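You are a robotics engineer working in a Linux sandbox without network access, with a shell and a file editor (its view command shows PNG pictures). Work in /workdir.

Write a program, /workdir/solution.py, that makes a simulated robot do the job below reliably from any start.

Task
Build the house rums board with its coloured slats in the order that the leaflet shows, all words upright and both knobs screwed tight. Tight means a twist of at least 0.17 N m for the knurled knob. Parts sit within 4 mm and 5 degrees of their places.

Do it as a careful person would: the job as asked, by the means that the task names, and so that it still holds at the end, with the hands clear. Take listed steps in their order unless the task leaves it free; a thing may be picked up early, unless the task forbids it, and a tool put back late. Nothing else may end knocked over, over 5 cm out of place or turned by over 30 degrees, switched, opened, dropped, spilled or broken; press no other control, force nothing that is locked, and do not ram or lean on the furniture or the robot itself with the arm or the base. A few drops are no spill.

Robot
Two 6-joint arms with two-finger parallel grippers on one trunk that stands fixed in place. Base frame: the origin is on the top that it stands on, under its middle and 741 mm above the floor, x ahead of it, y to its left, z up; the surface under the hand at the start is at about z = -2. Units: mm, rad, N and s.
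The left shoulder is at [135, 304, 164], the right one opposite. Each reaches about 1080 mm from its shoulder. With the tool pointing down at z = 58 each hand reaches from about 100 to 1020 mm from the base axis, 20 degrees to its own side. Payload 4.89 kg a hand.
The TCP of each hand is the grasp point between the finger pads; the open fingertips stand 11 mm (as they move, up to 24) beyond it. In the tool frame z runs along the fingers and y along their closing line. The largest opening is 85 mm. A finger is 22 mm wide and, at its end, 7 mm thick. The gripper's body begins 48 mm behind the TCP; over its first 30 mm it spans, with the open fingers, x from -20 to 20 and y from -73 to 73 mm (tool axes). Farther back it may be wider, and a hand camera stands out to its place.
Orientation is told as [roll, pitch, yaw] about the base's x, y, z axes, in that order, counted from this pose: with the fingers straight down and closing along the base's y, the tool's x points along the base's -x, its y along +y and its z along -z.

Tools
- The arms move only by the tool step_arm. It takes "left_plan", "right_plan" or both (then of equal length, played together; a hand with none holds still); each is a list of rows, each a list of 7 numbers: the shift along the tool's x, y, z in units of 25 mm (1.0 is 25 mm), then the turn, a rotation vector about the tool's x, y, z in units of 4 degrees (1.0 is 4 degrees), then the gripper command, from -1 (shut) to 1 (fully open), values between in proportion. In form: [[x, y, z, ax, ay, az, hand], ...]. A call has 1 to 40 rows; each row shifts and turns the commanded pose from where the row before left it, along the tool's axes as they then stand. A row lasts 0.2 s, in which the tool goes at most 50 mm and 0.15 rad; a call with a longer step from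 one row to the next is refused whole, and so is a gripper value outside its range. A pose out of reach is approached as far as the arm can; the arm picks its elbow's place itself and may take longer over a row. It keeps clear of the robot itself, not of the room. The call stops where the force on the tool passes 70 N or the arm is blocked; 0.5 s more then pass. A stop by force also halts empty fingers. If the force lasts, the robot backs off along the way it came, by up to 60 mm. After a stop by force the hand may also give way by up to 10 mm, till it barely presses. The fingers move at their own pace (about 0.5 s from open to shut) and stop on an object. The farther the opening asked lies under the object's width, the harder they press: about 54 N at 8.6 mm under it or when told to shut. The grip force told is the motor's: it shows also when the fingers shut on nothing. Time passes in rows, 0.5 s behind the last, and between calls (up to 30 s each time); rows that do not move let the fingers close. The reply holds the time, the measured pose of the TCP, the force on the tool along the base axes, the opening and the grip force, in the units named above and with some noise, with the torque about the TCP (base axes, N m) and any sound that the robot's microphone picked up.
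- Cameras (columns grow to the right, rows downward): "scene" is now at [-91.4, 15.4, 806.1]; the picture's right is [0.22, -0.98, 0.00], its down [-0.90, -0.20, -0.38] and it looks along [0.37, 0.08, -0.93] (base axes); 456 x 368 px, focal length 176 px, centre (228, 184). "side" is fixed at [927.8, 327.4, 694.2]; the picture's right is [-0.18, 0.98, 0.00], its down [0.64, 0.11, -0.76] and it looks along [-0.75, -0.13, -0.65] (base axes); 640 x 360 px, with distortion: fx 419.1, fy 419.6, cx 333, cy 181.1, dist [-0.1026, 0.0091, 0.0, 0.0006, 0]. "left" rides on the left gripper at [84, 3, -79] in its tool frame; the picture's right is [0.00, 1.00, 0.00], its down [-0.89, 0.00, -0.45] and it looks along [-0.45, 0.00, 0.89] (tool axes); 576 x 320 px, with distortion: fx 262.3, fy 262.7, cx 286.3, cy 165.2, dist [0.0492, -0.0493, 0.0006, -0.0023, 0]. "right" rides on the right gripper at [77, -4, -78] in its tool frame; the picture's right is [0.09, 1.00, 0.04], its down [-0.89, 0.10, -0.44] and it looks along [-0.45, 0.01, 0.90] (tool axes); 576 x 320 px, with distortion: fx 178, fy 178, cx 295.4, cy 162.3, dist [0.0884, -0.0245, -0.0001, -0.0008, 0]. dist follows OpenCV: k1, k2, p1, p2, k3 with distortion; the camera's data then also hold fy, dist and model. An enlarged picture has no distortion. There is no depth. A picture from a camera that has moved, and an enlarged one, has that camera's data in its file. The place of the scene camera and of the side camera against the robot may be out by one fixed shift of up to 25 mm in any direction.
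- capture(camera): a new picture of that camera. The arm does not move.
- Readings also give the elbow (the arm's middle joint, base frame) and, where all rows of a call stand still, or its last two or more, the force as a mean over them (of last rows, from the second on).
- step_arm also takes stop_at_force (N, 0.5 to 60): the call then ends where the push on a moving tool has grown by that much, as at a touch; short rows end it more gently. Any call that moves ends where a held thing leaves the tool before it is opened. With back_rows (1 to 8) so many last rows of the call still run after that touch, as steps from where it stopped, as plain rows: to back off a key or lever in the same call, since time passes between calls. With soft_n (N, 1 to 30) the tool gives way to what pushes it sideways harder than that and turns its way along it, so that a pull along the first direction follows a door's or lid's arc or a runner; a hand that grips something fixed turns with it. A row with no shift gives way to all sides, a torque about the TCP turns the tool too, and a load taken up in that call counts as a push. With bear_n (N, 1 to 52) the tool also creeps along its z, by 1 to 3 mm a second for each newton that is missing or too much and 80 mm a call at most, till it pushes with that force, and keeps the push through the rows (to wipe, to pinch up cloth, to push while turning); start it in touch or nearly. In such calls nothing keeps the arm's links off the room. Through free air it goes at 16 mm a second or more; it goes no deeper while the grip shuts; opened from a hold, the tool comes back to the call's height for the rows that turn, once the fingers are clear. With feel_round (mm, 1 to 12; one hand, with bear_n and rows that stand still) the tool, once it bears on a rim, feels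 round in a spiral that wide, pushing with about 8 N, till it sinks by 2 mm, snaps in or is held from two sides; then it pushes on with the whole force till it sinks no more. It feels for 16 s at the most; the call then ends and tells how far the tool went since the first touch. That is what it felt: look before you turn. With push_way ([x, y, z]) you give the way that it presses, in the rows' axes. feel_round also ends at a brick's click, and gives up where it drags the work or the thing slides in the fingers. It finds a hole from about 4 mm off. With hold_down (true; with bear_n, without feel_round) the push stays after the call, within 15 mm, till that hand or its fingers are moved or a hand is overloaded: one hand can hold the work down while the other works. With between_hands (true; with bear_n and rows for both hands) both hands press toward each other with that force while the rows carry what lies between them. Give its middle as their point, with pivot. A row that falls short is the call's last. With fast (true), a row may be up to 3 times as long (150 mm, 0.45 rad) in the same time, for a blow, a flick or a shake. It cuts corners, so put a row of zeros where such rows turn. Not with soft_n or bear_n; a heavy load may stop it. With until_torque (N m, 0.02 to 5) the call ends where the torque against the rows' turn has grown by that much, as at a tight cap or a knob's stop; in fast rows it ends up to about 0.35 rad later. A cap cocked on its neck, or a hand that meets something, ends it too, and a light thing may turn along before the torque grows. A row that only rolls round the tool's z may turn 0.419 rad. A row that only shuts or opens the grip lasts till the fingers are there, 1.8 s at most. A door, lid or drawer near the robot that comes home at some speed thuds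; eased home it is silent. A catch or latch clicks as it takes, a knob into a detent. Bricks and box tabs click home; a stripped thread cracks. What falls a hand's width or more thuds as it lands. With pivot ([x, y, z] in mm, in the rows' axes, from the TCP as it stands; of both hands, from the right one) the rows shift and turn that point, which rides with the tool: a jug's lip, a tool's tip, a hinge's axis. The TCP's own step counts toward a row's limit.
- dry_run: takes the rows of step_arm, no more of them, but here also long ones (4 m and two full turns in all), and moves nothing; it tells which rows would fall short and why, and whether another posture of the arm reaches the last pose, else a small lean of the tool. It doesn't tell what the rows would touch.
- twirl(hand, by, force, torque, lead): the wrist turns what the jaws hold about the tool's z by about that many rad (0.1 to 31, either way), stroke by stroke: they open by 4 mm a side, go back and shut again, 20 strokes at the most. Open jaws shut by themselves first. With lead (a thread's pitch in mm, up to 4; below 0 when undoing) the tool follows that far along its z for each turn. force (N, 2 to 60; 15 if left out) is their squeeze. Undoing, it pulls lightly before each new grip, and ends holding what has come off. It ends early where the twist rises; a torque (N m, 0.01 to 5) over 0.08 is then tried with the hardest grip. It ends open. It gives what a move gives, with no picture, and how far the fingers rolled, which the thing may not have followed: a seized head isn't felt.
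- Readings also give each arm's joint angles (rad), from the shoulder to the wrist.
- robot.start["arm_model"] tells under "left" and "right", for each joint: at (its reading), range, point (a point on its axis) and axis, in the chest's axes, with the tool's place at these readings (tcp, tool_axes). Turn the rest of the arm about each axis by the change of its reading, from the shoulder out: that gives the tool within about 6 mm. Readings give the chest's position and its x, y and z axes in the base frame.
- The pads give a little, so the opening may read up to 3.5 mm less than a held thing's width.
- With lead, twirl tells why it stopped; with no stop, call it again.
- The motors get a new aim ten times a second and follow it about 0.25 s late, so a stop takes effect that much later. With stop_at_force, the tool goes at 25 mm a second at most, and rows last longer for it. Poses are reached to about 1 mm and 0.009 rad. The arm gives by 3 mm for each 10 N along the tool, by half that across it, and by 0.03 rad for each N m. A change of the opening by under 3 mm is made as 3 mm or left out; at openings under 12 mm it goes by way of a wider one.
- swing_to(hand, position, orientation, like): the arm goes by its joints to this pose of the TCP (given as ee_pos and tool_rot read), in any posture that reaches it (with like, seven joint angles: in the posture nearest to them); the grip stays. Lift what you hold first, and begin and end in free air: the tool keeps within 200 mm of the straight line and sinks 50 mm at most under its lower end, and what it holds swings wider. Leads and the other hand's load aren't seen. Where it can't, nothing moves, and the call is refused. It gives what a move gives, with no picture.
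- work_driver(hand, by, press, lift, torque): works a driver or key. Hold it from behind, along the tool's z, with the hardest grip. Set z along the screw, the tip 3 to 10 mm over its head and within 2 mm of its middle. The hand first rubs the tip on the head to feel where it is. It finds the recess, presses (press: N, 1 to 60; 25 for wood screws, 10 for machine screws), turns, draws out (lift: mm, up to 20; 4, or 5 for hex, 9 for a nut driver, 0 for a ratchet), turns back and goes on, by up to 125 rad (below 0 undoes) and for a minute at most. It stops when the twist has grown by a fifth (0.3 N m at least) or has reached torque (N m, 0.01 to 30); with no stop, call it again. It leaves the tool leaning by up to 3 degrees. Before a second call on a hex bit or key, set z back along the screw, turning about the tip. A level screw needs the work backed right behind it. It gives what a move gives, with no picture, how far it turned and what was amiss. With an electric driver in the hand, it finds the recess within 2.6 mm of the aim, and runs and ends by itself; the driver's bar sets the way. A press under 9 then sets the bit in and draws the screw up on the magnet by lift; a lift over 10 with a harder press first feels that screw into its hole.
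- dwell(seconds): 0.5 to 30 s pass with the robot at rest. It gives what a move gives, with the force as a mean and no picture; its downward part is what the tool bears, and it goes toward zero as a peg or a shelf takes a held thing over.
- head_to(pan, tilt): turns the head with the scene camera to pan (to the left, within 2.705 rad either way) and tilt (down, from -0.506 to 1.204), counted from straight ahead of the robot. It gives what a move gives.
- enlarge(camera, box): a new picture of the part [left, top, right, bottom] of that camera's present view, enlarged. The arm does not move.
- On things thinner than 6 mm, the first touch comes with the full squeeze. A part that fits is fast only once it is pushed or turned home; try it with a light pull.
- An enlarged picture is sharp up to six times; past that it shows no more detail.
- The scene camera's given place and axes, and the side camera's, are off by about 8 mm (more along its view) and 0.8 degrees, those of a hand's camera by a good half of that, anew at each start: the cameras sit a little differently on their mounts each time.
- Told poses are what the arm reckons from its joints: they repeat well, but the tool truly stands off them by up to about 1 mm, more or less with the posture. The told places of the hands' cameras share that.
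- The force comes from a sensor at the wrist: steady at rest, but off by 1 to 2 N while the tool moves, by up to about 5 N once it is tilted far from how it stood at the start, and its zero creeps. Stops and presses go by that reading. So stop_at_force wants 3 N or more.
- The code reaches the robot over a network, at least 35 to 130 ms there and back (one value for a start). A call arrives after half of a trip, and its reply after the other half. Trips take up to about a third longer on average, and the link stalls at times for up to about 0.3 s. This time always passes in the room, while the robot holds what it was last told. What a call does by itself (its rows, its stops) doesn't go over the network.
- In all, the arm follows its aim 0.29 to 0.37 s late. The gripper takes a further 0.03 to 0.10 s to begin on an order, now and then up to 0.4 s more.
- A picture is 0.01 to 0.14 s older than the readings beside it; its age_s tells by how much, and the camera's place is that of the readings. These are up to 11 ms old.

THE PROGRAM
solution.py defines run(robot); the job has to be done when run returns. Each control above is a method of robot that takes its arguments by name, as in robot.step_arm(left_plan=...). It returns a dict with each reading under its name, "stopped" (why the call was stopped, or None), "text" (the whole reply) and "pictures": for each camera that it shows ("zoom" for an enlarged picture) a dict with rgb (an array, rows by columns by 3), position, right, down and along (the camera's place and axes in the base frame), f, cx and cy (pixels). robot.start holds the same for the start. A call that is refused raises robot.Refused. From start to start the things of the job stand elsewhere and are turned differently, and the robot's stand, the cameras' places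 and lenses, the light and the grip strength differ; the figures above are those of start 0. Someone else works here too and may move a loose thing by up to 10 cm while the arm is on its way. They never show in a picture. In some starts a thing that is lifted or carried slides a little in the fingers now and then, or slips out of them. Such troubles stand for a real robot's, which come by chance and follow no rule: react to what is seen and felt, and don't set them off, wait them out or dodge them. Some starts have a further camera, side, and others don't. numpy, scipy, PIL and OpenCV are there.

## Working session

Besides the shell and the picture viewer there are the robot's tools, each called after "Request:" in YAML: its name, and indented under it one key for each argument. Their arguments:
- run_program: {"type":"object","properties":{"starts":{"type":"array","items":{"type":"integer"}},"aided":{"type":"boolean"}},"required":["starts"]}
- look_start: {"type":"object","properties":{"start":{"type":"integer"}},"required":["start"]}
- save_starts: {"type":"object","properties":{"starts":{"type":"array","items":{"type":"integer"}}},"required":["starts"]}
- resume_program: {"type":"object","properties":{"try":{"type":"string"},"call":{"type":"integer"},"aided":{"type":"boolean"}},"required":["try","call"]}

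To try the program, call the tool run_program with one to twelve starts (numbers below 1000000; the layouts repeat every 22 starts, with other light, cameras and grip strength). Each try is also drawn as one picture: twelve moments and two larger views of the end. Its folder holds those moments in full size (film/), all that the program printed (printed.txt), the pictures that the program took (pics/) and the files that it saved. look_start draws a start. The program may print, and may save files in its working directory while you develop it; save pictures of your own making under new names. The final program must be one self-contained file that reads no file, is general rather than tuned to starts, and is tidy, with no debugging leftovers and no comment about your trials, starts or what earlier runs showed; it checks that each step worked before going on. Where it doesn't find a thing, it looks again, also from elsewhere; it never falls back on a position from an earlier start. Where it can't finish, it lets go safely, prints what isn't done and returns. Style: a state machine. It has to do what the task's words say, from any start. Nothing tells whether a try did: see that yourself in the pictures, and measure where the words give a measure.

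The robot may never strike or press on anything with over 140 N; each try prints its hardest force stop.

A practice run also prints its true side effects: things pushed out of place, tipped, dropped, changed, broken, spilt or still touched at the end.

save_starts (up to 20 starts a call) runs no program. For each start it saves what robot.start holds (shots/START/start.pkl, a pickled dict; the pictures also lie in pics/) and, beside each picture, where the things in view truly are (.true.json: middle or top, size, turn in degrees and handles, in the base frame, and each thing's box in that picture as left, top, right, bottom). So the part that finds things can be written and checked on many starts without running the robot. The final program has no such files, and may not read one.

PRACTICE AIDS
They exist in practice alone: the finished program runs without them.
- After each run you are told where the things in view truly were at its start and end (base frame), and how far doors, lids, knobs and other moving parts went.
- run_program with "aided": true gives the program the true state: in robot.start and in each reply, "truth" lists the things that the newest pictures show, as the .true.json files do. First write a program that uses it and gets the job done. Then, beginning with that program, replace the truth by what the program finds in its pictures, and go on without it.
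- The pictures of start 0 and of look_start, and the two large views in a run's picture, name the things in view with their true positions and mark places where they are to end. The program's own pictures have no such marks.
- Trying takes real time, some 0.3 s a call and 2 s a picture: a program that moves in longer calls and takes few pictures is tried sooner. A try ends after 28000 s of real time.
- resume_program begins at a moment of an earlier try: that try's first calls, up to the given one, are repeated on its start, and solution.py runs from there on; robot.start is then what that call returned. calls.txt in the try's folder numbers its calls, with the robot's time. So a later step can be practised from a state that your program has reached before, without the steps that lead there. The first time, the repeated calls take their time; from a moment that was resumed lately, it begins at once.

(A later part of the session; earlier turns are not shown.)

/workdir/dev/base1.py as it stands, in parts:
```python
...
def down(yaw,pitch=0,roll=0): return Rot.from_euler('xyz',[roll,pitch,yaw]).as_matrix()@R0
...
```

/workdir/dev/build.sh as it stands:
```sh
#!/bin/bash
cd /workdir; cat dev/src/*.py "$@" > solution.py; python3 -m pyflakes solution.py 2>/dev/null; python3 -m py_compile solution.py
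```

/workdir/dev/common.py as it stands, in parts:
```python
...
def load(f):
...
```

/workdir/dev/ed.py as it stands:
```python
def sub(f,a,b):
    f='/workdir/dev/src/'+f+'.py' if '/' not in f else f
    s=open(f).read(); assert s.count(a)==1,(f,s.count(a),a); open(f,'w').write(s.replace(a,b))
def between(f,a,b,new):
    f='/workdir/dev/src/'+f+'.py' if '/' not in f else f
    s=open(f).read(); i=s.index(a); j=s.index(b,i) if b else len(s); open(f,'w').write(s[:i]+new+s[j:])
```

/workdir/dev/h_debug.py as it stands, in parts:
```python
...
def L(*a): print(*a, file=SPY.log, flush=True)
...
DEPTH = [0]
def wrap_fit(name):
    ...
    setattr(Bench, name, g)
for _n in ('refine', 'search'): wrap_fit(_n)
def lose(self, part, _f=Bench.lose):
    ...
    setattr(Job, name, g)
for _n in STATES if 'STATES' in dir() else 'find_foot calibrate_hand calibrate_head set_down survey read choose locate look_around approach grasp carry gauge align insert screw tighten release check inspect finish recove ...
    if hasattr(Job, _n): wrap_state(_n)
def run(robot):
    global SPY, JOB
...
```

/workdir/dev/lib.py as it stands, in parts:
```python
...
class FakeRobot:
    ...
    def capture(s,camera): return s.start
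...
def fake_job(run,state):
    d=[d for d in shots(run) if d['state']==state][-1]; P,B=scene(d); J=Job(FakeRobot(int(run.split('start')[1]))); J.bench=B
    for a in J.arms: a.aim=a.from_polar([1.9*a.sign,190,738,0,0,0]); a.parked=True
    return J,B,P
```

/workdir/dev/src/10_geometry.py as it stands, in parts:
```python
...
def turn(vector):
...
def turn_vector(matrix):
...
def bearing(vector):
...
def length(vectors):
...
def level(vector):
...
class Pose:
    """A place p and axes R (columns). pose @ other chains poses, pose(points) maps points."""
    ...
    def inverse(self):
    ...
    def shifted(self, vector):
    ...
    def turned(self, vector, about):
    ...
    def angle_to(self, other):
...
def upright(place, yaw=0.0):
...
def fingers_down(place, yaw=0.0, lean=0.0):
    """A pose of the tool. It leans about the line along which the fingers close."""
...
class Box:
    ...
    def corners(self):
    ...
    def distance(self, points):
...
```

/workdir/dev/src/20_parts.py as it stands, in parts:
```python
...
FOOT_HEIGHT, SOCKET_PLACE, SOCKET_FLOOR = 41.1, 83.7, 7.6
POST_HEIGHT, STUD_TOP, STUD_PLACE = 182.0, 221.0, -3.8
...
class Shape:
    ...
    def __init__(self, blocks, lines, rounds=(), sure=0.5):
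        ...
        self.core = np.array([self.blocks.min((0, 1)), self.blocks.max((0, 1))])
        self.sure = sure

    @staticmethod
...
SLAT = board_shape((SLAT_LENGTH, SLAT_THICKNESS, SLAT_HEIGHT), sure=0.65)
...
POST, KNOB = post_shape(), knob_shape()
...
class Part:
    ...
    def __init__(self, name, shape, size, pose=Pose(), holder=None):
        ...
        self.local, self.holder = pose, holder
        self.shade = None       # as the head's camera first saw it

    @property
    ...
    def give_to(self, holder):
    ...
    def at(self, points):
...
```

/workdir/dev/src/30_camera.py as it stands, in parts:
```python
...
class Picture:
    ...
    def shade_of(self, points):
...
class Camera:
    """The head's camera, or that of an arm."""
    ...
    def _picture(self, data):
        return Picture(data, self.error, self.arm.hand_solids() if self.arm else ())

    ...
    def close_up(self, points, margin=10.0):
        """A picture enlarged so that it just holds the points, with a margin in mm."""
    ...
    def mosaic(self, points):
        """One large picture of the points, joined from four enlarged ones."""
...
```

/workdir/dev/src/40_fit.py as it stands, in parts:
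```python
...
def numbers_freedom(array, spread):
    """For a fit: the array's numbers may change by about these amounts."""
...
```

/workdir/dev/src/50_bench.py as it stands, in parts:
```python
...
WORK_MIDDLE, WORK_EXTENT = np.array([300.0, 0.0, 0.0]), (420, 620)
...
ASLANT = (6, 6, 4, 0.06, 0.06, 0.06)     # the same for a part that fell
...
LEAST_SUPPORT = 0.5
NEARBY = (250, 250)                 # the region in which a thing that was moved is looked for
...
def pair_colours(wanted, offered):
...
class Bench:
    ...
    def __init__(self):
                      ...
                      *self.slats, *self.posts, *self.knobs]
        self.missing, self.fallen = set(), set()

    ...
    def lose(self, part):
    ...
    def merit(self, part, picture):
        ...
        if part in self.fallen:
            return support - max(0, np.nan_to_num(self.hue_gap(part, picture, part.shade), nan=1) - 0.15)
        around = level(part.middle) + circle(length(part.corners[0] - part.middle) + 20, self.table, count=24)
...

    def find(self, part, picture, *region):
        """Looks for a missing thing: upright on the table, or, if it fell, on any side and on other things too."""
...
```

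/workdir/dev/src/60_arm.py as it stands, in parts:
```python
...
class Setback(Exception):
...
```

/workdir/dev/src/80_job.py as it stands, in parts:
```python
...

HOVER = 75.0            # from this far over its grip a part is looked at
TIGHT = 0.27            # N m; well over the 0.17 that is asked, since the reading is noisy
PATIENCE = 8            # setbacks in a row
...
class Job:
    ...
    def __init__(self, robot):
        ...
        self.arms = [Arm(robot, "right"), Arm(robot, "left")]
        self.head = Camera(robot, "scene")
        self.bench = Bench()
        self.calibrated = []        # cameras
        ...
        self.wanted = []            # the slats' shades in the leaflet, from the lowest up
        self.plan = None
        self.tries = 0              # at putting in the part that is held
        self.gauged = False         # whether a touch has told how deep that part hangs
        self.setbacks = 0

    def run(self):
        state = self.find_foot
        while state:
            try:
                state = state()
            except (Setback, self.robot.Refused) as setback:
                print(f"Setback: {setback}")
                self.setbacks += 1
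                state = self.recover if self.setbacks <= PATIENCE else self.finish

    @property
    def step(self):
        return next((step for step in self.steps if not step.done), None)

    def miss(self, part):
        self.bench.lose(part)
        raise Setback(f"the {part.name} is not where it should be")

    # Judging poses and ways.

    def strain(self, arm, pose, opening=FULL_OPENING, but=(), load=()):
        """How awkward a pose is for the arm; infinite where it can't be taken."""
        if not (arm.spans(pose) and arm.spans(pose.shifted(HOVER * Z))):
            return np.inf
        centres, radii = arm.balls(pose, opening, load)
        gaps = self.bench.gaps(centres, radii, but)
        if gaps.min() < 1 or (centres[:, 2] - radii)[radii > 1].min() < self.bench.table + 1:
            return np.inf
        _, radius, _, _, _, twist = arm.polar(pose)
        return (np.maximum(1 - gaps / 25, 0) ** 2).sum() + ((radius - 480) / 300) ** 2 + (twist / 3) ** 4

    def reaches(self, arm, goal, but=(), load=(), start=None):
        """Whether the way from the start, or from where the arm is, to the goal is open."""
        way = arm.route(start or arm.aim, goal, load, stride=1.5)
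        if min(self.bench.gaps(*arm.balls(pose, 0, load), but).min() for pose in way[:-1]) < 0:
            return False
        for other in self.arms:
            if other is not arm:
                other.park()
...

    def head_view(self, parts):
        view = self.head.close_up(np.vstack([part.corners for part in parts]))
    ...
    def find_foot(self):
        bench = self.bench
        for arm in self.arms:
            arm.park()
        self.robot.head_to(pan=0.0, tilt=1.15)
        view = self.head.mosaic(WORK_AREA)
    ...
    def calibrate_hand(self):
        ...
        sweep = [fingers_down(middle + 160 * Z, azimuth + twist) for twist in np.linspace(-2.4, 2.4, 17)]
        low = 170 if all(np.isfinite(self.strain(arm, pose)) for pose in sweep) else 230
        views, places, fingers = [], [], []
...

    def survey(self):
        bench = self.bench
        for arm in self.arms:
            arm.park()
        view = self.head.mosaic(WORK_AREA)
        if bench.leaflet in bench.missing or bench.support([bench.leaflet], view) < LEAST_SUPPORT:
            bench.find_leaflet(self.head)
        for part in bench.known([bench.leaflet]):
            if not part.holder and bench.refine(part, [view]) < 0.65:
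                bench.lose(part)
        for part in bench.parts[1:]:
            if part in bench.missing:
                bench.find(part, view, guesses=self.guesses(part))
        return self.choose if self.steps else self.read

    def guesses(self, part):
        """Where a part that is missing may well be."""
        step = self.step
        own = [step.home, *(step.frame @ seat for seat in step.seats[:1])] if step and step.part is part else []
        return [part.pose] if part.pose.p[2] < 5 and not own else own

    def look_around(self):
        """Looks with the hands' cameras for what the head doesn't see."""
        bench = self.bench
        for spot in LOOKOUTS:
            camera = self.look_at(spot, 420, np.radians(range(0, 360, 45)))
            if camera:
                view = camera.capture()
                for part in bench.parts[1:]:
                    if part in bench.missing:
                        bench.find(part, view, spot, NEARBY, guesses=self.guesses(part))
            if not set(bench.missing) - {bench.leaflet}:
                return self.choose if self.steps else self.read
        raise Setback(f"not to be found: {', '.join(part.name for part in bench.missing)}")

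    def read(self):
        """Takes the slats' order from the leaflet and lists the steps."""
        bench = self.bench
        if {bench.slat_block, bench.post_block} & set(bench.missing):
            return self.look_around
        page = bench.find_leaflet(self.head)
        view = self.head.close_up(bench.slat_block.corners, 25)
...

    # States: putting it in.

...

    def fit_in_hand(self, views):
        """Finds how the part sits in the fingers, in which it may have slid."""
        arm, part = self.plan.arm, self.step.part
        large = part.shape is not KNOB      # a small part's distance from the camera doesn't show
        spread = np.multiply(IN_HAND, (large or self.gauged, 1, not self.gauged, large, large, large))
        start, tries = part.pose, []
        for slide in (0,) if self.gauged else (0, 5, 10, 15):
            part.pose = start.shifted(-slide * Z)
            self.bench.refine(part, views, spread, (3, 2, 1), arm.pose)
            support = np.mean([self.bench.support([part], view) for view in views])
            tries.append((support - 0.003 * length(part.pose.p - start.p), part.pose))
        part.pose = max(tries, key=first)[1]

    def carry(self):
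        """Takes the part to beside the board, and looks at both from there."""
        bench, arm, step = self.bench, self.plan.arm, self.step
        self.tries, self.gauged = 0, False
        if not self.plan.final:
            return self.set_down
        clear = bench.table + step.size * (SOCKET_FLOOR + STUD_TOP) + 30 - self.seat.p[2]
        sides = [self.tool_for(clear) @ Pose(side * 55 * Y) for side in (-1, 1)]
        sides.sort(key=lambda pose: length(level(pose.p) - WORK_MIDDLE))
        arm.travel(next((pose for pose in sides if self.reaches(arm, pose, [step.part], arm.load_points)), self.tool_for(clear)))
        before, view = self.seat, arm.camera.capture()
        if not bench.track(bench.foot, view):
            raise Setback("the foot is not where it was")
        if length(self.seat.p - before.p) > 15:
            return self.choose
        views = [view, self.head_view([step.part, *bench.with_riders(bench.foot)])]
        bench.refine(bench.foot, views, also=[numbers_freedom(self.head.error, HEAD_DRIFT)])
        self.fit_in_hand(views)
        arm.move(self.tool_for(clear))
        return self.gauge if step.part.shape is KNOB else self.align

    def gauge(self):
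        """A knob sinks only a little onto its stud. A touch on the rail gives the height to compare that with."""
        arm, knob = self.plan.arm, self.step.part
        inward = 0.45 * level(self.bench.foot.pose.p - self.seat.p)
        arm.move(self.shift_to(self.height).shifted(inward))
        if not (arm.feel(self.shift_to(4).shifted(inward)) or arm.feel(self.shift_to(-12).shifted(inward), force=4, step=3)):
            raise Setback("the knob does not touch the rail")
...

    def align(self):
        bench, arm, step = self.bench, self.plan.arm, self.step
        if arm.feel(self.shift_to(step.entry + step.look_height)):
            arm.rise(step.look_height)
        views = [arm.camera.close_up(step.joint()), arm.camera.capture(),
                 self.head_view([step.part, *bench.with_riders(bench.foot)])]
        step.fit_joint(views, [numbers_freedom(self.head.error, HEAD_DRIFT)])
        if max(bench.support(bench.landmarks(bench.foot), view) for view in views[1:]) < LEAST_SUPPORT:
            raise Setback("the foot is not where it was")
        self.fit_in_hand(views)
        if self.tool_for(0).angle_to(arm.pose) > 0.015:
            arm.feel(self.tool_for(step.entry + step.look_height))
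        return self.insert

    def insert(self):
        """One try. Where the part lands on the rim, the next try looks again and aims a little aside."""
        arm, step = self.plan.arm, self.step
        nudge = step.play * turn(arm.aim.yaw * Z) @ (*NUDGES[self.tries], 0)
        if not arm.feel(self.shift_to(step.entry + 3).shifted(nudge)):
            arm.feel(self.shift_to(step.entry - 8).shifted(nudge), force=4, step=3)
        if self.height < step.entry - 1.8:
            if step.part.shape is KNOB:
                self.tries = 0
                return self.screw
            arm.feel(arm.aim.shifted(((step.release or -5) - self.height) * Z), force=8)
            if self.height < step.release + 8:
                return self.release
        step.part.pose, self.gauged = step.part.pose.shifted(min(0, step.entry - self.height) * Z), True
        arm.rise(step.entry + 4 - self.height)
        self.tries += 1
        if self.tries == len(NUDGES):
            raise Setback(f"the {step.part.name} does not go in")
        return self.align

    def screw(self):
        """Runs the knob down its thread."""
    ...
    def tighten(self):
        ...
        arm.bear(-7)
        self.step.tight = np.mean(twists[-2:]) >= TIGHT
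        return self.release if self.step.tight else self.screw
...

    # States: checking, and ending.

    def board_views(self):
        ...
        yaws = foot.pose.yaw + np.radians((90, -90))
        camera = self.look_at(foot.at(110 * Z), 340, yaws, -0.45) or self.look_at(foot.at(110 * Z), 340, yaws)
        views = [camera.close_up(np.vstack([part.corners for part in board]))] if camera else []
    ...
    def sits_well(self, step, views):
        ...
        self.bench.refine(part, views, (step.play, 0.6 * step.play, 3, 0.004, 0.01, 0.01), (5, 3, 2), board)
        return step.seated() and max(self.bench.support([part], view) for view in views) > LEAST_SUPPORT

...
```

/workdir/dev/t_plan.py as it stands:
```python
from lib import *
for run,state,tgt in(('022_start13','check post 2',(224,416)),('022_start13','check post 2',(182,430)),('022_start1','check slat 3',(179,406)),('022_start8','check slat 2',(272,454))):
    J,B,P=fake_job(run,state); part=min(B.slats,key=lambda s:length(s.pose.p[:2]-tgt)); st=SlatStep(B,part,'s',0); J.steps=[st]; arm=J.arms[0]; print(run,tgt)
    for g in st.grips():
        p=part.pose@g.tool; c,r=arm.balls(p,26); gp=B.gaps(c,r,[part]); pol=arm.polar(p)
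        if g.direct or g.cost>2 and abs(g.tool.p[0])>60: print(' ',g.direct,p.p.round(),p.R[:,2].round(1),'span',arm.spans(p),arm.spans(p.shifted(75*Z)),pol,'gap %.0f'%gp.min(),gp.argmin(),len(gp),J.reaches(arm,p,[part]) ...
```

```bash
cd /workdir/dev && python - <<'EOF'
from ed import *
J='80_job'
sub(J,"HOVER = 75.0            # from this far over its grip a part is looked at\n","")
sub(J,'''        self.head = Camera(robot, "scene")
''','''        self.arms[1].partner, self.arms[0].partner = self.arms
        self.head = Camera(robot, "scene")
''')
sub(J,'''        self.plan = None
        self.tries''','''        self.detour = None          # a later step whose part has to be set aside first
        self.plan = None
        self.tries''')
between(J,'''        return next((step for step in self.steps if not step.done), None)''','    def head_view','''        return self.detour or next((step for step in self.steps if not step.done), None)

    def miss(self, part):
        if part.holder not in self.arms:
            self.bench.strays.add(part)
            self.bench.lose(part)
        raise Setback(f"the {part.name} is not where it should be")

    def park_arms(self):
        for arm in sorted(self.arms, key=lambda arm: bool(arm.load)):
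            arm.park()

    def look_at(self, target, distance, yaws, leans=(0,)):
        """Brings a hand's camera to where it sees the target past the fingers. Returns the camera, or None."""
        offset = Pose((0.29 * distance - 80, 0, 79 - 0.96 * distance))
        rooms = [Room(arm, self.bench.obstacles()) for arm in self.arms if not arm.load]
        for lean in leans:
            poses = [fingers_down(target, yaw, lean) @ offset for yaw in yaws]
            options = [(room.strain(pose) + 2 * room.arm.parked, room, pose) for room in rooms for pose in poses]
            for cost, room, pose in sorted(options, key=first):
                if np.isfinite(cost) and room.reaches(pose):
                    room.arm.opening = FULL_OPENING
                    room.arm.travel(pose)
                    return room.arm.camera
        return None

''')
sub(J,'''        for arm in self.arms:
            arm.park()
        self.robot.head_to''','''        self.park_arms()
        self.robot.head_to''')
sub(J,'''        low = 170 if all(np.isfinite(self.strain(arm, pose)) for pose in sweep) else 230''',
'''        low = 170 if all(np.isfinite(Room(arm, bench.obstacles()).strain(pose)) for pose in sweep) else 230''')
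between(J,'    def survey(self):','    def read(self):','''    def survey(self):
        bench = self.bench
        self.park_arms()
        view = self.head.mosaic(WORK_AREA)
        if bench.leaflet in bench.missing or bench.support([bench.leaflet], view) < LEAST_SUPPORT:
            bench.find_leaflet(self.head)
        for part in bench.known([bench.leaflet]):
            if not part.holder and bench.refine(part, [view]) < 0.65:
                bench.lose(part)
        self.find_missing(view)
        return self.locate

    def find_missing(self, view, *region):
        seats = {step.part: [step.frame @ step.seats[0]] for step in self.steps if step is self.step}
        for part in self.bench.parts[1:]:
            if part in self.bench.missing and not self.bench.recall(part, view, seats.get(part, [])):
                self.bench.find(part, view, *region)

    @property
    def lacking(self):
        """The missing things without which the work can't go on."""
        bench, step = self.bench, self.step
        return bench.missing & {bench.foot, *((step.part, step.part.holder) if step else (bench.slat_block, bench.post_block))}

    def locate(self):
        if self.lacking:
            return self.look_around
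        if not self.steps:
            return self.read
        return self.examine if self.step.part in self.bench.strays and not self.step.part.holder else self.choose

    def look_around(self):
        """Looks with the hands' cameras for what the head doesn't see."""
        for spot in LOOKOUTS:
            camera = self.look_at(spot, 420, np.radians(range(0, 360, 45)))
            if camera:
                self.find_missing(camera.capture(), spot, NEARBY)
            if not self.lacking:
                return self.locate
        raise Setback(f"not to be found: {', '.join(part.name for part in self.lacking)}")

    def examine(self):
        """Finds out from two sides how a part lies that has fallen or been set down."""
        part, views = self.step.part, []
        for side in (-90, 90):
            yaws = bearing(part.pose.R @ part.shape.axis) + np.radians(side + np.array([0, -30, 30]))
            camera = self.look_at(part.middle, 280, yaws, (-0.4, 0))
            if camera:
                views.append(camera.close_up(part.corners, 25))
        if not self.bench.identify(part, [*views, self.head_view([part])]):
            self.miss(part)
        self.step.failures.clear()
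        return self.choose

''')
sub(J,'''        if {bench.slat_block, bench.post_block} & set(bench.missing):
            return self.look_around
''','')
between(J,'''        self.setbacks = 0
        return self.choose

    # States: fetching''','    # States: putting it in.','''        self.setbacks = 0
        return self.locate

    # States: fetching a part.

    def choose(self):
        """A part that no arm can put in from where it is goes by way of the other hand, or of a free place."""
        step, part = self.step, self.step.part
        held = part.holder in self.arms
        if not held and step.seated() and part.shape is not KNOB:
            return self.check
        planner = Planner(step)
        for target in [TABLE] if self.detour else TARGETS:
            self.plan = planner.best([part.holder] if held else self.arms, target)
            if self.plan:
                return self.carry if held else self.approach
        return self.make_room

    def make_room(self):
        """Has the waiting part set aside that stands nearest to the one that can't be taken."""
        part = self.step.part
        gaps = [(min(hull.distance(part.flesh).min() for hull in step.part.hulls), step)
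                for step in self.steps if not step.done and step.part in self.bench.known([part])]
        gap, step = min(gaps, key=first, default=(np.inf, None))
        self.detour = step if gap < 35 and not self.detour else None
        if not self.detour:
            raise Setback(f"no arm can take the {part.name} to its place")
        return self.locate

    def sight(self, arm, part):
        """Fits a part that waits to be taken to pictures from the hand. Returns how far its grip has moved."""
        bench = self.bench
        before = part.pose @ self.plan.grip.tool
        untouched = part not in bench.strays
        if untouched and not bench.track(part.holder or part, arm.camera.capture()):
            raise Setback(f"the {(part.holder or part).name} is not where it was")
        view, start, tries = arm.camera.close_up(part.corners, 15), part.pose, []
        for spin in HALF_TURNS if part.shape is POST and untouched else (0,):
            part.pose = start @ upright(0 * Z, spin)
            tries.append((bench.refine(part, [view], (2, 2, 0, 0, 0, 0.02), (3, 2, 1)), part.pose))
        support, part.pose = max(tries, key=first)
        after = part.pose @ self.plan.grip.tool
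        moved = length(after.p - before.p) + (part.shape is not KNOB) * 50 * after.angle_to(before)
        if support < 0.45 and moved < 15:
            self.miss(part)
        return moved

    def approach(self):
        arm, grip, part = self.plan.arm, self.plan.grip, self.step.part
        arm.opening = grip.width + FINGER_ROOM
        arm.travel(part.pose @ grip.tool @ HOVER)
        return self.grasp if self.sight(arm, part) < 15 else self.choose

    def grasp(self):
        arm, grip, step, part = self.plan.arm, self.plan.grip, self.step, self.step.part
        if arm.feel(part.pose @ grip.tool @ Pose(-40 * Z), part.pose @ grip.tool):
            raise Setback(f"the fingers met something on the way to the {part.name}")
        if self.sight(arm, part) > 6:
            raise Setback(f"the {part.name} has moved")
        if part.shape is KNOB and step.seated(step.entry):
            self.tries = 0
            return self.screw
        if abs(arm.grip(0) - grip.width) > 3.5:
            raise Setback(f"the fingers missed the {part.name}")
        part.haunts.append(part.pose)
        self.bench.strays.add(part)
        # The pads centre and square the part between them; along them it stays as it stood.
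        miss = arm.pose.inverse() @ part.pose @ grip.tool
        arm.load, arm.hold, part.holder = part, grip, arm
        part.local = Pose(miss.p * (1, 0, 1), turn(turn_vector(miss.R) * Y)) @ grip.tool.inverse()
        if arm.partner.load is part:
            arm.partner.let_go()
            arm.partner.move(arm.partner.aim @ HOVER, step=15)
            arm.partner.park()
        else:
            arm.rise(36)
        return self.carry

''')
sub(J,'    # States: putting it in.','    # States: taking it on.')
between(J,'    def fit_in_hand','    def gauge','''    def fit_in_hand(self, views):
        """Finds how the part sits in the fingers, in which it may have slid down or tipped."""
        arm, part = self.plan.arm, self.step.part
        large = part.shape is not KNOB      # a small part's distance from the camera doesn't show
        spread = np.multiply(IN_HAND, (large or self.gauged, 1, not self.gauged, large, large, large))
        start, pads = part.pose, arm.pose @ Pose(12 * Z)
        guesses = [start.shifted(-slide * Z) for slide in ((0,) if self.gauged else (0, 5, 10, 15))]
        lever = np.cross(Z, part.middle - pads.p) @ pads.R[:, 1]
        if part.shape is not KNOB:
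            most = 8 if abs(lever) > 30 else 2
            guesses += [start.turned(np.copysign(0.05, lever) * count * pads.R[:, 1], pads.p)
                        for count in range(-2, most + 1) if count]
        tries = []
        for part.pose in guesses:
            self.bench.refine(part, views, spread, (3, 2, 1), pads)
            support = np.mean([self.bench.support([part], view) for view in views])
            tries.append((support - 0.003 * length(part.pose.p - start.p) - 0.1 * start.angle_to(part.pose), part.pose))
        part.pose = max(tries, key=first)[1]

    def carry(self):
        self.tries, self.gauged = 0, False
        return {BOARD: self.offer, OTHER_HAND: self.hand_over, TABLE: self.set_down}[self.plan.target]

    def hold_over_seat(self, height):
        arm = self.plan.arm
        arm.travel(self.tool_for(height))
        self.fit_in_hand([arm.camera.capture(), self.head_view([arm.load])])
        arm.move(self.tool_for(height))

    def hand_over(self):
        """Holds the part out, upright, for the other hand to take."""
        giver = self.plan.arm
        self.hold_over_seat(0)
        plan = Planner(self.step).best([giver.partner], BOARD, giver.balls(giver.pose, giver.width))
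        if not plan:
            raise Setback(f"the other hand doesn't reach the {giver.load.name}")
        self.plan = plan
        return self.approach

    def set_down(self):
        arm, step = self.plan.arm, self.step
        self.hold_over_seat(70)
        if not arm.feel(self.tool_for(-5), force=4, step=3) or self.height > 6:
            raise Setback(f"the {step.part.name} does not stand on the table")
        arm.let_go()
        step.part.give_to(None)
        step.part.pose, self.detour = self.seat, None
        arm.rise(40, step=15)
        return self.locate

    # States: putting it in.

    def offer(self):
        """Takes the part to beside the board, and looks at both from there."""
        bench, arm, step = self.bench, self.plan.arm, self.step
        clear = bench.table + step.size * (SOCKET_FLOOR + STUD_TOP) + 30 - self.seat.p[2]
        room = Room(arm, bench.obstacles([step.part]))
        sides = [self.tool_for(clear) @ Pose(side * 55 * Y) for side in (-1, 1)]
        sides.sort(key=lambda pose: length(level(pose.p) - WORK_MIDDLE))
        arm.travel(next((pose for pose in sides if room.reaches(pose, load=arm.load_points)), self.tool_for(clear)))
        before, view = self.seat, arm.camera.capture()
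        if not bench.track(bench.foot, view):
            raise Setback("the foot is not where it was")
        if length(self.seat.p - before.p) > 15:
            return self.choose
        views = [view, self.head_view([step.part, *bench.with_riders(bench.foot)])]
        bench.refine(bench.foot, views, also=[numbers_freedom(self.head.error, HEAD_DRIFT)])
        self.fit_in_hand(views)
        arm.move(self.tool_for(clear))
        return self.gauge if step.part.shape is KNOB else self.align

    def confirm_board(self):
        """Returns a picture from the hand and one from the head, if the board still stands where it stood."""
        bench = self.bench
        views = [self.plan.arm.camera.capture(), self.head_view([self.step.part, *bench.with_riders(bench.foot)])]
        if max(bench.support(bench.landmarks(bench.foot), view) for view in views) < 0.4:
            raise Setback("the foot is not where it was")
        return views

''')
between(J,'    def align(self):','    def screw','''    def align(self):
        arm, step = self.plan.arm, self.step
        if arm.feel(self.shift_to(step.entry + step.look_height)):
            arm.rise(step.look_height)
        views = [arm.camera.close_up(step.joint()), *self.confirm_board()]
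        step.fit_joint(views, [numbers_freedom(self.head.error, HEAD_DRIFT)])
        self.fit_in_hand(views)
        if self.tool_for(0).angle_to(arm.pose) > 0.015:
            arm.feel(self.tool_for(step.entry + step.look_height))
        return self.insert

    def insert(self):
        """One try. Where the part lands on the rim, the next try looks again and aims a little aside."""
        arm, step = self.plan.arm, self.step
        nudge = step.play * turn(arm.aim.yaw * Z) @ (*NUDGES[self.tries], 0)
        if not arm.feel(self.shift_to(step.entry + 3).shifted(nudge)):
            arm.feel(self.shift_to(step.entry - 8).shifted(nudge), force=4, step=3)
        if self.height < step.entry - 1.8:
            if step.part.shape is KNOB:
                self.tries = 0
                return self.screw
            arm.feel(arm.aim.shifted(((step.release or -5) - self.height) * Z), force=8)
            if self.height < step.entry - 20:
                return self.release
        self.gauged = step.part.shape is KNOB or step.part.shape is POST and self.height > step.entry - 1.8
        if self.gauged:
            step.part.pose = step.part.pose.shifted(min(0, step.entry - self.height) * Z)
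        arm.rise(max(4, step.entry + 4 - self.height))
        self.tries += 1
        if self.tries == len(NUDGES):
            raise Setback(f"the {step.part.name} does not go in")
        return self.align

''')
between(J,'''        self.step.tight = np.mean''','    # States: checking','''        return self.release if np.mean(twists[-2:]) >= TIGHT else self.screw

    def release(self):
        arm, step = self.plan.arm, self.step
        if arm.load:
            self.confirm_board()
        arm.let_go()
        step.part.give_to(self.bench.foot)
        step.part.pose = self.seat
        arm.rise(max(40, step.entry + 10), step=15)
        return self.check

''')
sub(J,"self.look_at(foot.at(110 * Z), 340, yaws, -0.45) or self.look_at(foot.at(110 * Z), 340, yaws)","self.look_at(foot.at(110 * Z), 340, yaws, (-0.45, 0))")
between(J,'''        return step.seated() and max(''','def run(robot)','''        return step.seated() and max(self.bench.support([part], view) for view in views) > part.shape.sure

    def check(self):
        step = self.step
        step.part.give_to(self.bench.foot)
        if not self.sits_well(step, self.board_views()):
            self.miss(step.part)
        step.done, self.setbacks = True, 0
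        return self.locate if self.step else self.inspect

    def inspect(self):
        """Compares the finished board with the leaflet."""
        views = self.board_views()
        rows = [step for step in self.steps if step.part.shape is SLAT]
        order = pair_colours(self.wanted, [views[0].shade_of(step.part.flesh) for step in rows])
        for step in self.steps:
            step.done = rows[order[rows.index(step)]] is step if step in rows else self.sits_well(step, views)
        return self.finish

    def recover(self):
        """Frees the hands, and starts again with a look at how things stand now."""
        if self.plan and self.step:
            self.step.failures[self.plan[:3]] += 1
        self.plan = None
        for arm in sorted(self.arms, key=lambda arm: bool(arm.load)):
            if arm.load and abs(arm.grip(0) - arm.hold.width) > 5:
                self.bench.lose(arm.load)
                arm.load = None
            if not arm.load and arm.opening == 0:
                arm.let_go()
            if not arm.parked:
                arm.follow([arm.aim.shifted(40 * Z) if arm.load else arm.aim @ HOVER], step=6)
        return self.survey if self.head in self.calibrated else self.find_foot

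    def finish(self):
        """Puts down what is still held, clears the hands away, and tells what isn't done."""
        for arm in sorted(self.arms, key=lambda arm: bool(arm.load)):
            with suppress(Setback, self.robot.Refused):
                if arm.load:
                    self.step.failures.clear()
                    self.plan = Planner(self.step).best([arm], TABLE)
                    if self.plan:
                        self.hold_over_seat(70)
                    arm.feel(arm.aim.shifted((self.bench.table - 5 - arm.load.corners[:, 2].min()) * Z), step=3)
                arm.let_go()
                arm.park()
        undone = [step.name for step in self.steps if not step.done] if self.steps else ["all of the board"]
        print(f"Not done: {', '.join(undone)}." if undone else "The board is built.")


''')
sub(J,'''        if not self.steps:
            return self.read
''','''        if not self.step:
            return self.inspect if self.steps else self.read
''')
s=open('src/50_bench.py').read().replace('self.fallen','self.strays'); open('src/50_bench.py','w').write(s)
sub('50_bench','''    def find(self, part''','''    def recall(self, part, picture, guesses):
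        """Looks for a missing part where it has been, or was to go."""
        tries = [(0, part.pose)]
        for part.pose in [part.pose, *part.haunts, *guesses] if part in self.strays else []:
            self.refine(part, [picture], ASLANT)
            tries.append((self.merit(part, picture) - 0.1, part.pose))
        return self.settle(part, tries)

    def identify(self, part, pictures):
        self.refine(part, pictures, ASLANT)
        return True

    def find(self, part''')
sub('50_bench','return support - max(0, np.nan_to_num(self.hue_gap(part, picture, part.shade), nan=1) - 0.15)','return support')
sub('20_parts',"        self.shade = None       # as the head's camera first saw it\n","        self.haunts = []        # poses from which it has been taken\n")
sub('20_parts',"        self.sure = sure\n","        self.axis = Z if rounds else X      # its length, or that of its thread\n        self.sure = sure\n")
sub('30_camera','self.arm.hand_solids() if self.arm else ()','self.arm.hand_solids() + self.arm.partner.hand_solids() if self.arm else ()')
sub('/workdir/dev/h_debug.py','give_up hand_over','hand_over examine make_room offer')
sub('/workdir/dev/h_debug.py',"for _n in ('refine', 'search'): wrap_fit(_n)","""for _n in ('refine', 'search', 'recall', 'identify'): wrap_fit(_n)
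def fih(self, views, _f=Job.fit_in_hand):
    part = self.step.part; before = part.pose; DEPTH[0] += 1
    try: _f(self, views)
    finally: DEPTH[0] -= 1
    d = before.inverse() @ part.pose
    L('   inhand', part.name, ['%.2f' % self.bench.support([part], v) for v in views], 'moved', d.p, np.degrees(turn_vector(d.R)), miss(part))
Job.fit_in_hand = fih
def cb(self, _f=Job.confirm_board):
    v = _f(self); L('   confirm', ['%.2f' % self.bench.support(self.bench.landmarks(self.bench.foot), x) for x in v]); return v
Job.confirm_board = cb
def best(self, arms, target, giver=None, _f=Planner.best):
    t0 = time.process_time(); p = _f(self, arms, target, giver)
    L('   plan', target, 'cpu %.1f' % (time.process_time() - t0), *([p.arm.side, 'at', p.grip.tool.p, 'x', p.grip.tool.R[:, 0], 'z', p.grip.tool.R[:, 2], 'seat', (self.step.frame @ p.seat).p, 'polar', p.arm.polar(self.delivery(p)[0])] if p else [None]))
    if p and target != BOARD: print(self.step.name, target, end='; ')
    return p
Planner.best = best""")
sub('/workdir/dev/lib.py',"a.aim=a.from_polar([1.9*a.sign,190,738,0,0,0])","a.aim=a.rest")
open('t_plan.py','w').write('''from lib import *
for run,state,tgt in(('022_start13','check post 2',(224,416)),('022_start13','check post 2',(182,430)),('022_start1','check slat 3',(179,406)),('022_start8','check slat 2',(272,454))):
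    J,B,P=fake_job(run,state); part=min(B.slats,key=lambda s:length(s.pose.p[:2]-tgt)); st=SlatStep(B,part,'s',0); J.steps=[st]; print(run,tgt,len(st.grips))
    Q=Planner(st)
    for target in TARGETS:
        t0=time.time(); O=sorted([o for a in J.arms for o in Q.options(a,target,part.pose)],key=first); t1=time.time(); print(' ',target,len(O),'%.1fs'%(t1-t0)); seen=set()
        for c,p in O:
            if p[:2] in seen or len(seen)>3: continue
            seen.add(p[:2]); b,a=Q.rooms(p.arm,target,None); pick=part.pose@p.grip.tool; place,load=Q.delivery(p)
            print('    %.1f'%c,p.arm.side,p.grip.tool.p.round(),p.grip.tool.R[:,0].round(1),p.arm.polar(pick).round(1),p.arm.polar(place).round(1),'gap %.0f'%b.gaps(pick,26,()).min(),b.reaches(pick@HOVER),a.reaches(place,load=load,start=pick),a.reaches(p.arm.rest,load=load,start=pick))
''')
EOF
bash build.sh dev/h_debug.py; python t_plan.py
```

```text
022_start13 (224, 416) 312
  board 0 0.0s
  other hand 45 0.8s
    8.2 left [-76.   0.  36.] [-0.7  0.  -0.7] [ -0.7 213.1  49.    0.3   0.7   2. ] [ -0.9 424.7 461.1  -0.7   0.4   0.4] gap 5 True True True
    8.2 left [78.  0. 33.] [-0.5  0.   0.9] [  1.2 347.9  -4.4   1.   -0.1   0. ] [ -1.  398.3 407.8  -1.    0.5  -2.8] gap 5 True False False
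    9.5 right [-76.   0.  36.] [-0.7  0.  -0.7] [  1.2 594.5  49.   -0.8   0.    0. ] [  0.9 424.5 461.1  -0.7  -0.4  -0.4] gap 5 True True True
    12.1 left [79.  0. 28.] [-0.3  0.   1. ] [  1.2 372.6 -67.4   1.3  -0.1   0. ] [ -1.  383.  344.7  -1.2   0.6  -2.9] gap 2 True False False
  table 137 0.3s
    17.3 left [73.  0. 38.] [-0.9  0.   0.5] [  1.1 258.6  89.    0.5  -0.    0.1] [  0.3 520.5  85.2   0.5  -0.2   0.4] gap 5 True False False
    17.7 left [53.  0. 38.] [-0.9  0.   0.5] [  1.1 239.1  89.    0.5  -0.1   0.1] [  0.3 505.1  85.2   0.5  -0.3   0.5] gap 5 True False False
    18.0 right [-67.   0.  36.] [-1.  0.  0.] [  1.2 775.  119.1   0.    0.    0. ] [  0.5 471.4 115.4   0.    0.   -0.5] gap 3 True True True
    18.2 left [76.  0. 36.] [-0.7  0.   0.7] [  1.2 308.8  49.    0.8  -0.1   0.1] [  0.3 561.2  45.2   0.7  -0.3   0.3] gap 5 True False False
022_start13 (182, 430) 312
  board 0 0.0s
  other hand 20 0.4s
    8.0 left [78.  0. 33.] [-0.5  0.   0.9] [  1.3 330.1  -4.4   1.    0.1  -0. ] [ -1.  398.3 407.8  -1.    0.5  -2.8] gap 5 True False False
    12.0 left [79.  0. 28.] [-0.3  0.   1. ] [  1.3 356.1 -67.4   1.3   0.1  -0. ] [ -1.  383.  344.7  -1.2   0.6  -2.9] gap 2 True False False
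    14.2 left [-79.   0.  28.] [0.3 0.  1. ] [ -1.  251.9 -67.4   1.2   0.9  -0.3] [ -1.  383.  344.7  -1.2   0.6  -2.9] gap 2 True False False
  table 40 0.2s
    17.9 left [73.  0. 38.] [-0.9  0.   0.5] [  1.3 234.1  89.    0.5   0.   -0.1] [  0.3 520.5  85.2   0.5  -0.2   0.4] gap 5 True False False
    18.1 left [76.  0. 36.] [-0.7  0.   0.7] [  1.3 288.7  49.    0.8   0.1  -0.1] [  0.3 561.2  45.2   0.7  -0.3   0.3] gap 5 True False False
    18.4 left [55.  0. 36.] [-0.7  0.   0.7] [  1.3 267.3  49.    0.8   0.1  -0.1] [  0.3 545.   45.2   0.7  -0.3   0.3] gap 5 True False False
    19.2 left [78.  0. 33.] [-0.5  0.   0.9] [  1.3 330.1  -4.4   1.    0.1  -0. ] [  0.4 593.7  -8.1   1.   -0.4   0.2] gap 5 True False False
022_start1 (179, 406) 312
  board 0 0.0s
  other hand 53 1.1s
    7.3 left [-72.   0.  36.] [-0.7  0.  -0.7] [ -0.7 245.5  41.3   0.5   0.6   2.4] [ -0.9 426.9 462.   -0.7   0.4   0.4] gap 5 True True True
    8.2 left [74.  0. 33.] [-0.5  0.   0.9] [  1.6 269.8 -12.1   1.    0.   -0. ] [ -1.  400.3 408.6  -1.    0.5  -2.8] gap 5 True False False
    8.5 left [-74.   0.  33.] [0.5 0.  0.9] [ -0.8 286.8 -12.1   0.9   0.7  -0.5] [ -1.  400.3 408.6  -1.    0.5  -2.8] gap 5 True True True
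    12.2 left [75.  0. 28.] [-0.3  0.   1. ] [  1.6 295.7 -75.1   1.3   0.   -0. ] [ -1.  384.8 345.6  -1.2   0.6  -2.9] gap 2 True False False
  table 219 0.5s
    16.7 right [-67.   0.  38.] [-1.   0.  -0.3] [  1.2 694.  105.2  -0.2   0.1   0.3] [  0.3 451.9 101.8   0.1  -0.3  -1.8] gap 5 True True True
    17.0 right [-47.   0.  38.] [-1.   0.  -0.3] [  1.2 713.9 105.2  -0.3   0.1   0.3] [  0.5 387.7 101.8  -0.1  -0.2  -1.3] gap 5 True True True
    17.3 right [-67.   0.  38.] [1.  0.  0.3] [  1.2 694.  105.2  -0.2   0.1  -2.8] [ -0.2 473.8 101.8   0.2   0.1  -0.6] gap 5 True True False
    17.6 right [-47.   0.  38.] [1.  0.  0.3] [  1.2 713.9 105.2  -0.3   0.1  -2.8] [ -0.2 460.4 101.8   0.2   0.1  -0.6] gap 5 True True False
022_start8 (272, 454) 312
  board 2 0.0s
    5.7 left [19.  0. 36.] [-1.  0.  0.] [  0.9 181.8 118.1   0.    0.    0.2] [ -0.3 433.5 183.5   0.    0.    1.4] gap 4 True True True
  other hand 30 1.6s
    7.5 right [-73.   0.  36.] [-0.7  0.  -0.7] [  1.2 650.2  48.   -0.8  -0.1  -0.1] [  0.9 426.3 461.8  -0.7  -0.4  -0.4] gap 1 True True True
    8.2 left [75.  0. 33.] [-0.5  0.   0.9] [  1.  426.2  -5.4   1.   -0.1   0. ] [ -1.  399.9 408.5  -1.    0.5  -2.8] gap 5 True False False
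    12.2 left [77.  0. 28.] [-0.3  0.   1. ] [  1.  450.8 -68.4   1.3  -0.1   0. ] [ -1.  384.4 345.4  -1.2   0.6  -2.9] gap 2 True False False
  table 526 0.8s
    16.6 left [68.  0. 38.] [-1.   0.   0.3] [  0.9 279.5 111.9   0.3  -0.    0.1] [ -0.6 386.2 108.4   0.2   0.2  -0.9] gap 5 True True True
    16.7 left [48.  0. 38.] [-1.   0.   0.3] [  0.9 261.2 111.9   0.3  -0.    0.1] [ -0.6 369.2 108.4   0.1   0.2  -1. ] gap 5 True True True
    16.8 left [23.  0. 38.] [-1.   0.   0.3] [  0.9 238.1 111.9   0.3  -0.    0.2] [ -0.2 357.7 108.4   0.3  -0.    0.2] gap 5 True True True
    16.9 left [71.  0. 38.] [-0.9  0.   0.5] [  1.  337.   88.    0.5  -0.1   0.1] [ -0.7 439.8  84.5   0.4   0.4  -0.8] gap 5 True True True
```

```bash
cd /workdir/dev && cat > t.py <<'EOF'
from lib import *
for run,state,tgt in(('022_start13','check post 2',(182,430)),('022_start8','check slat 2',(272,454))):
    J,B,P=fake_job(run,state); part=min(B.slats,key=lambda s:length(s.pose.p[:2]-tgt)); st=SlatStep(B,part,'s',0); J.steps=[st]
    Q=Planner(st); target=OTHER_HAND
    c,p=min([o for a in J.arms[1:] for o in Q.options(a,target,part.pose)],key=first)
    b,a=Q.rooms(p.arm,target,None); pick=part.pose@p.grip.tool; place,load=Q.delivery(p)
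    for q in p.arm.route(pick,place,load):
        g=a.gaps(q,0,load); n=len(load)+22+36
        print(p.arm.polar(q).round(1),q.p.round(),'%.0f'%g.min(),divmod(g.argmin(),n),n)
EOF
python t.py | awk 'NR<14 || NR%3==0' | head -40
```

```text
[  1.3 330.1  35.5   1.    0.1  -0. ] [209. 505.  79.] 20 (np.int64(2), np.int64(23)) 93
[  1.3 330.1  75.4   1.    0.1  -0. ] [209. 505. 119.] -18 (np.int64(2), np.int64(23)) 93
[  1.3 330.1 115.3   1.    0.1  -0. ] [209. 505. 158.] -49 (np.int64(2), np.int64(23)) 93
[  1.3 330.1 155.2   1.    0.1  -0. ] [209. 505. 198.] -53 (np.int64(2), np.int64(36)) 93
[  1.3 330.1 195.1   1.    0.1  -0. ] [209. 505. 238.] -48 (np.int64(2), np.int64(36)) 93
[  1.3 330.1 235.    1.    0.1  -0. ] [209. 505. 278.] -47 (np.int64(2), np.int64(22)) 93
[  1.3 330.1 274.9   1.    0.1  -0. ] [209. 505. 318.] -50 (np.int64(2), np.int64(22)) 93
[  1.3 355.1 274.9   1.    0.1  -0. ] [215. 529. 318.] -41 (np.int64(2), np.int64(22)) 93
[  1.3 380.  274.9   1.    0.1  -0. ] [222. 553. 318.] -32 (np.int64(2), np.int64(56)) 93
[  1.2 380.5 294.    1.    0.1  -0.1] [229. 551. 326.] -19 (np.int64(2), np.int64(56)) 93
[  1.2 381.  312.7   0.9   0.1  -0.2] [237. 549. 335.] -5 (np.int64(2), np.int64(56)) 93
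[  1.1 381.4 330.8   0.9   0.1  -0.3] [245. 547. 343.] 10 (np.int64(2), np.int64(56)) 93
[  1.1 381.9 348.3   0.8   0.1  -0.3] [254. 545. 351.] 26 (np.int64(2), np.int64(56)) 93
[  0.9 382.9 381.1   0.7   0.1  -0.5] [274. 541. 366.] 38 (np.int64(2), np.int64(58)) 93
[  0.8 384.3 423.3   0.6   0.2  -0.7] [309. 530. 387.] 38 (np.int64(2), np.int64(58)) 93
[  0.6 385.8 455.8   0.4   0.2  -0.9] [349. 510. 403.] 38 (np.int64(2), np.int64(58)) 93
[  0.4 387.2 476.6   0.3   0.2  -1.1] [391. 481. 413.] 38 (np.int64(2), np.int64(58)) 93
[  0.2 388.7 484.8   0.1   0.3  -1.3] [432. 438. 417.] 38 (np.int64(2), np.int64(58)) 93
[  0.1 390.1 480.3  -0.1   0.3  -1.6] [467. 382. 414.] 38 (np.int64(2), np.int64(58)) 93
[ -0.1 391.6 463.7  -0.2   0.3  -1.8] [491. 315. 406.] 38 (np.int64(2), np.int64(58)) 93
[ -0.3 393.  436.3  -0.4   0.4  -2. ] [501. 237. 392.] 38 (np.int64(2), np.int64(58)) 93
[ -0.5 394.5 400.   -0.5   0.4  -2.2] [493. 155. 374.] 38 (np.int64(2), np.int64(58)) 93
[ -0.7 395.9 390.3  -0.7   0.5  -2.4] [466.  71. 387.] 38 (np.int64(2), np.int64(58)) 93
[ -0.8 397.4 400.8  -0.9   0.5  -2.7] [419.  -7. 425.] 38 (np.int64(2), np.int64(58)) 93
[  1.  426.2  34.7   1.   -0.1   0. ] [306. 520.  78.] 31 (np.int64(0), np.int64(47)) 93
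[  1.  426.2 154.9   1.   -0.1   0. ] [306. 520. 198.] 0 (np.int64(2), np.int64(54)) 93
[  1.  426.2 275.1   1.   -0.1   0. ] [306. 520. 318.] 5 (np.int64(2), np.int64(54)) 93
[  0.8 424.  334.8   0.9  -0.   -0.2] [324. 502. 344.] 31 (np.int64(2), np.int64(52)) 93
[  0.7 421.8 388.6   0.7   0.   -0.4] [346. 483. 369.] 38 (np.int64(2), np.int64(58)) 93
[  0.5 419.6 433.5   0.5   0.1  -0.7] [374. 462. 391.] 38 (np.int64(2), np.int64(58)) 93
[  0.3 417.4 466.9   0.4   0.1  -0.9] [405. 433. 408.] 38 (np.int64(2), np.int64(58)) 93
[  0.2 415.2 486.4   0.2   0.2  -1.1] [436. 396. 417.] 38 (np.int64(2), np.int64(58)) 93
[  0.  413.  491.1   0.    0.2  -1.4] [464. 348. 419.] 38 (np.int64(2), np.int64(58)) 93
[ -0.1 410.8 481.2  -0.1   0.3  -1.6] [485. 290. 414.] 38 (np.int64(2), np.int64(58)) 93
[ -0.3 408.6 457.8  -0.3   0.3  -1.9] [495. 223. 402.] 38 (np.int64(2), np.int64(58)) 93
[ -0.5 406.4 422.8  -0.5   0.4  -2.1] [491. 151. 384.] 38 (np.int64(2), np.int64(58)) 93
[ -0.6 404.3 386.3  -0.6   0.4  -2.3] [470.  78. 371.] 38 (np.int64(2), np.int64(58)) 93
[ -0.8 402.1 397.4  -0.8   0.5  -2.6] [433.   8. 409.] 38 (np.int64(2), np.int64(58)) 93
[ -1.  399.9 408.5  -1.    0.5  -2.8] [379. -55. 451.] 38 (np.int64(2), np.int64(58)) 93
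```

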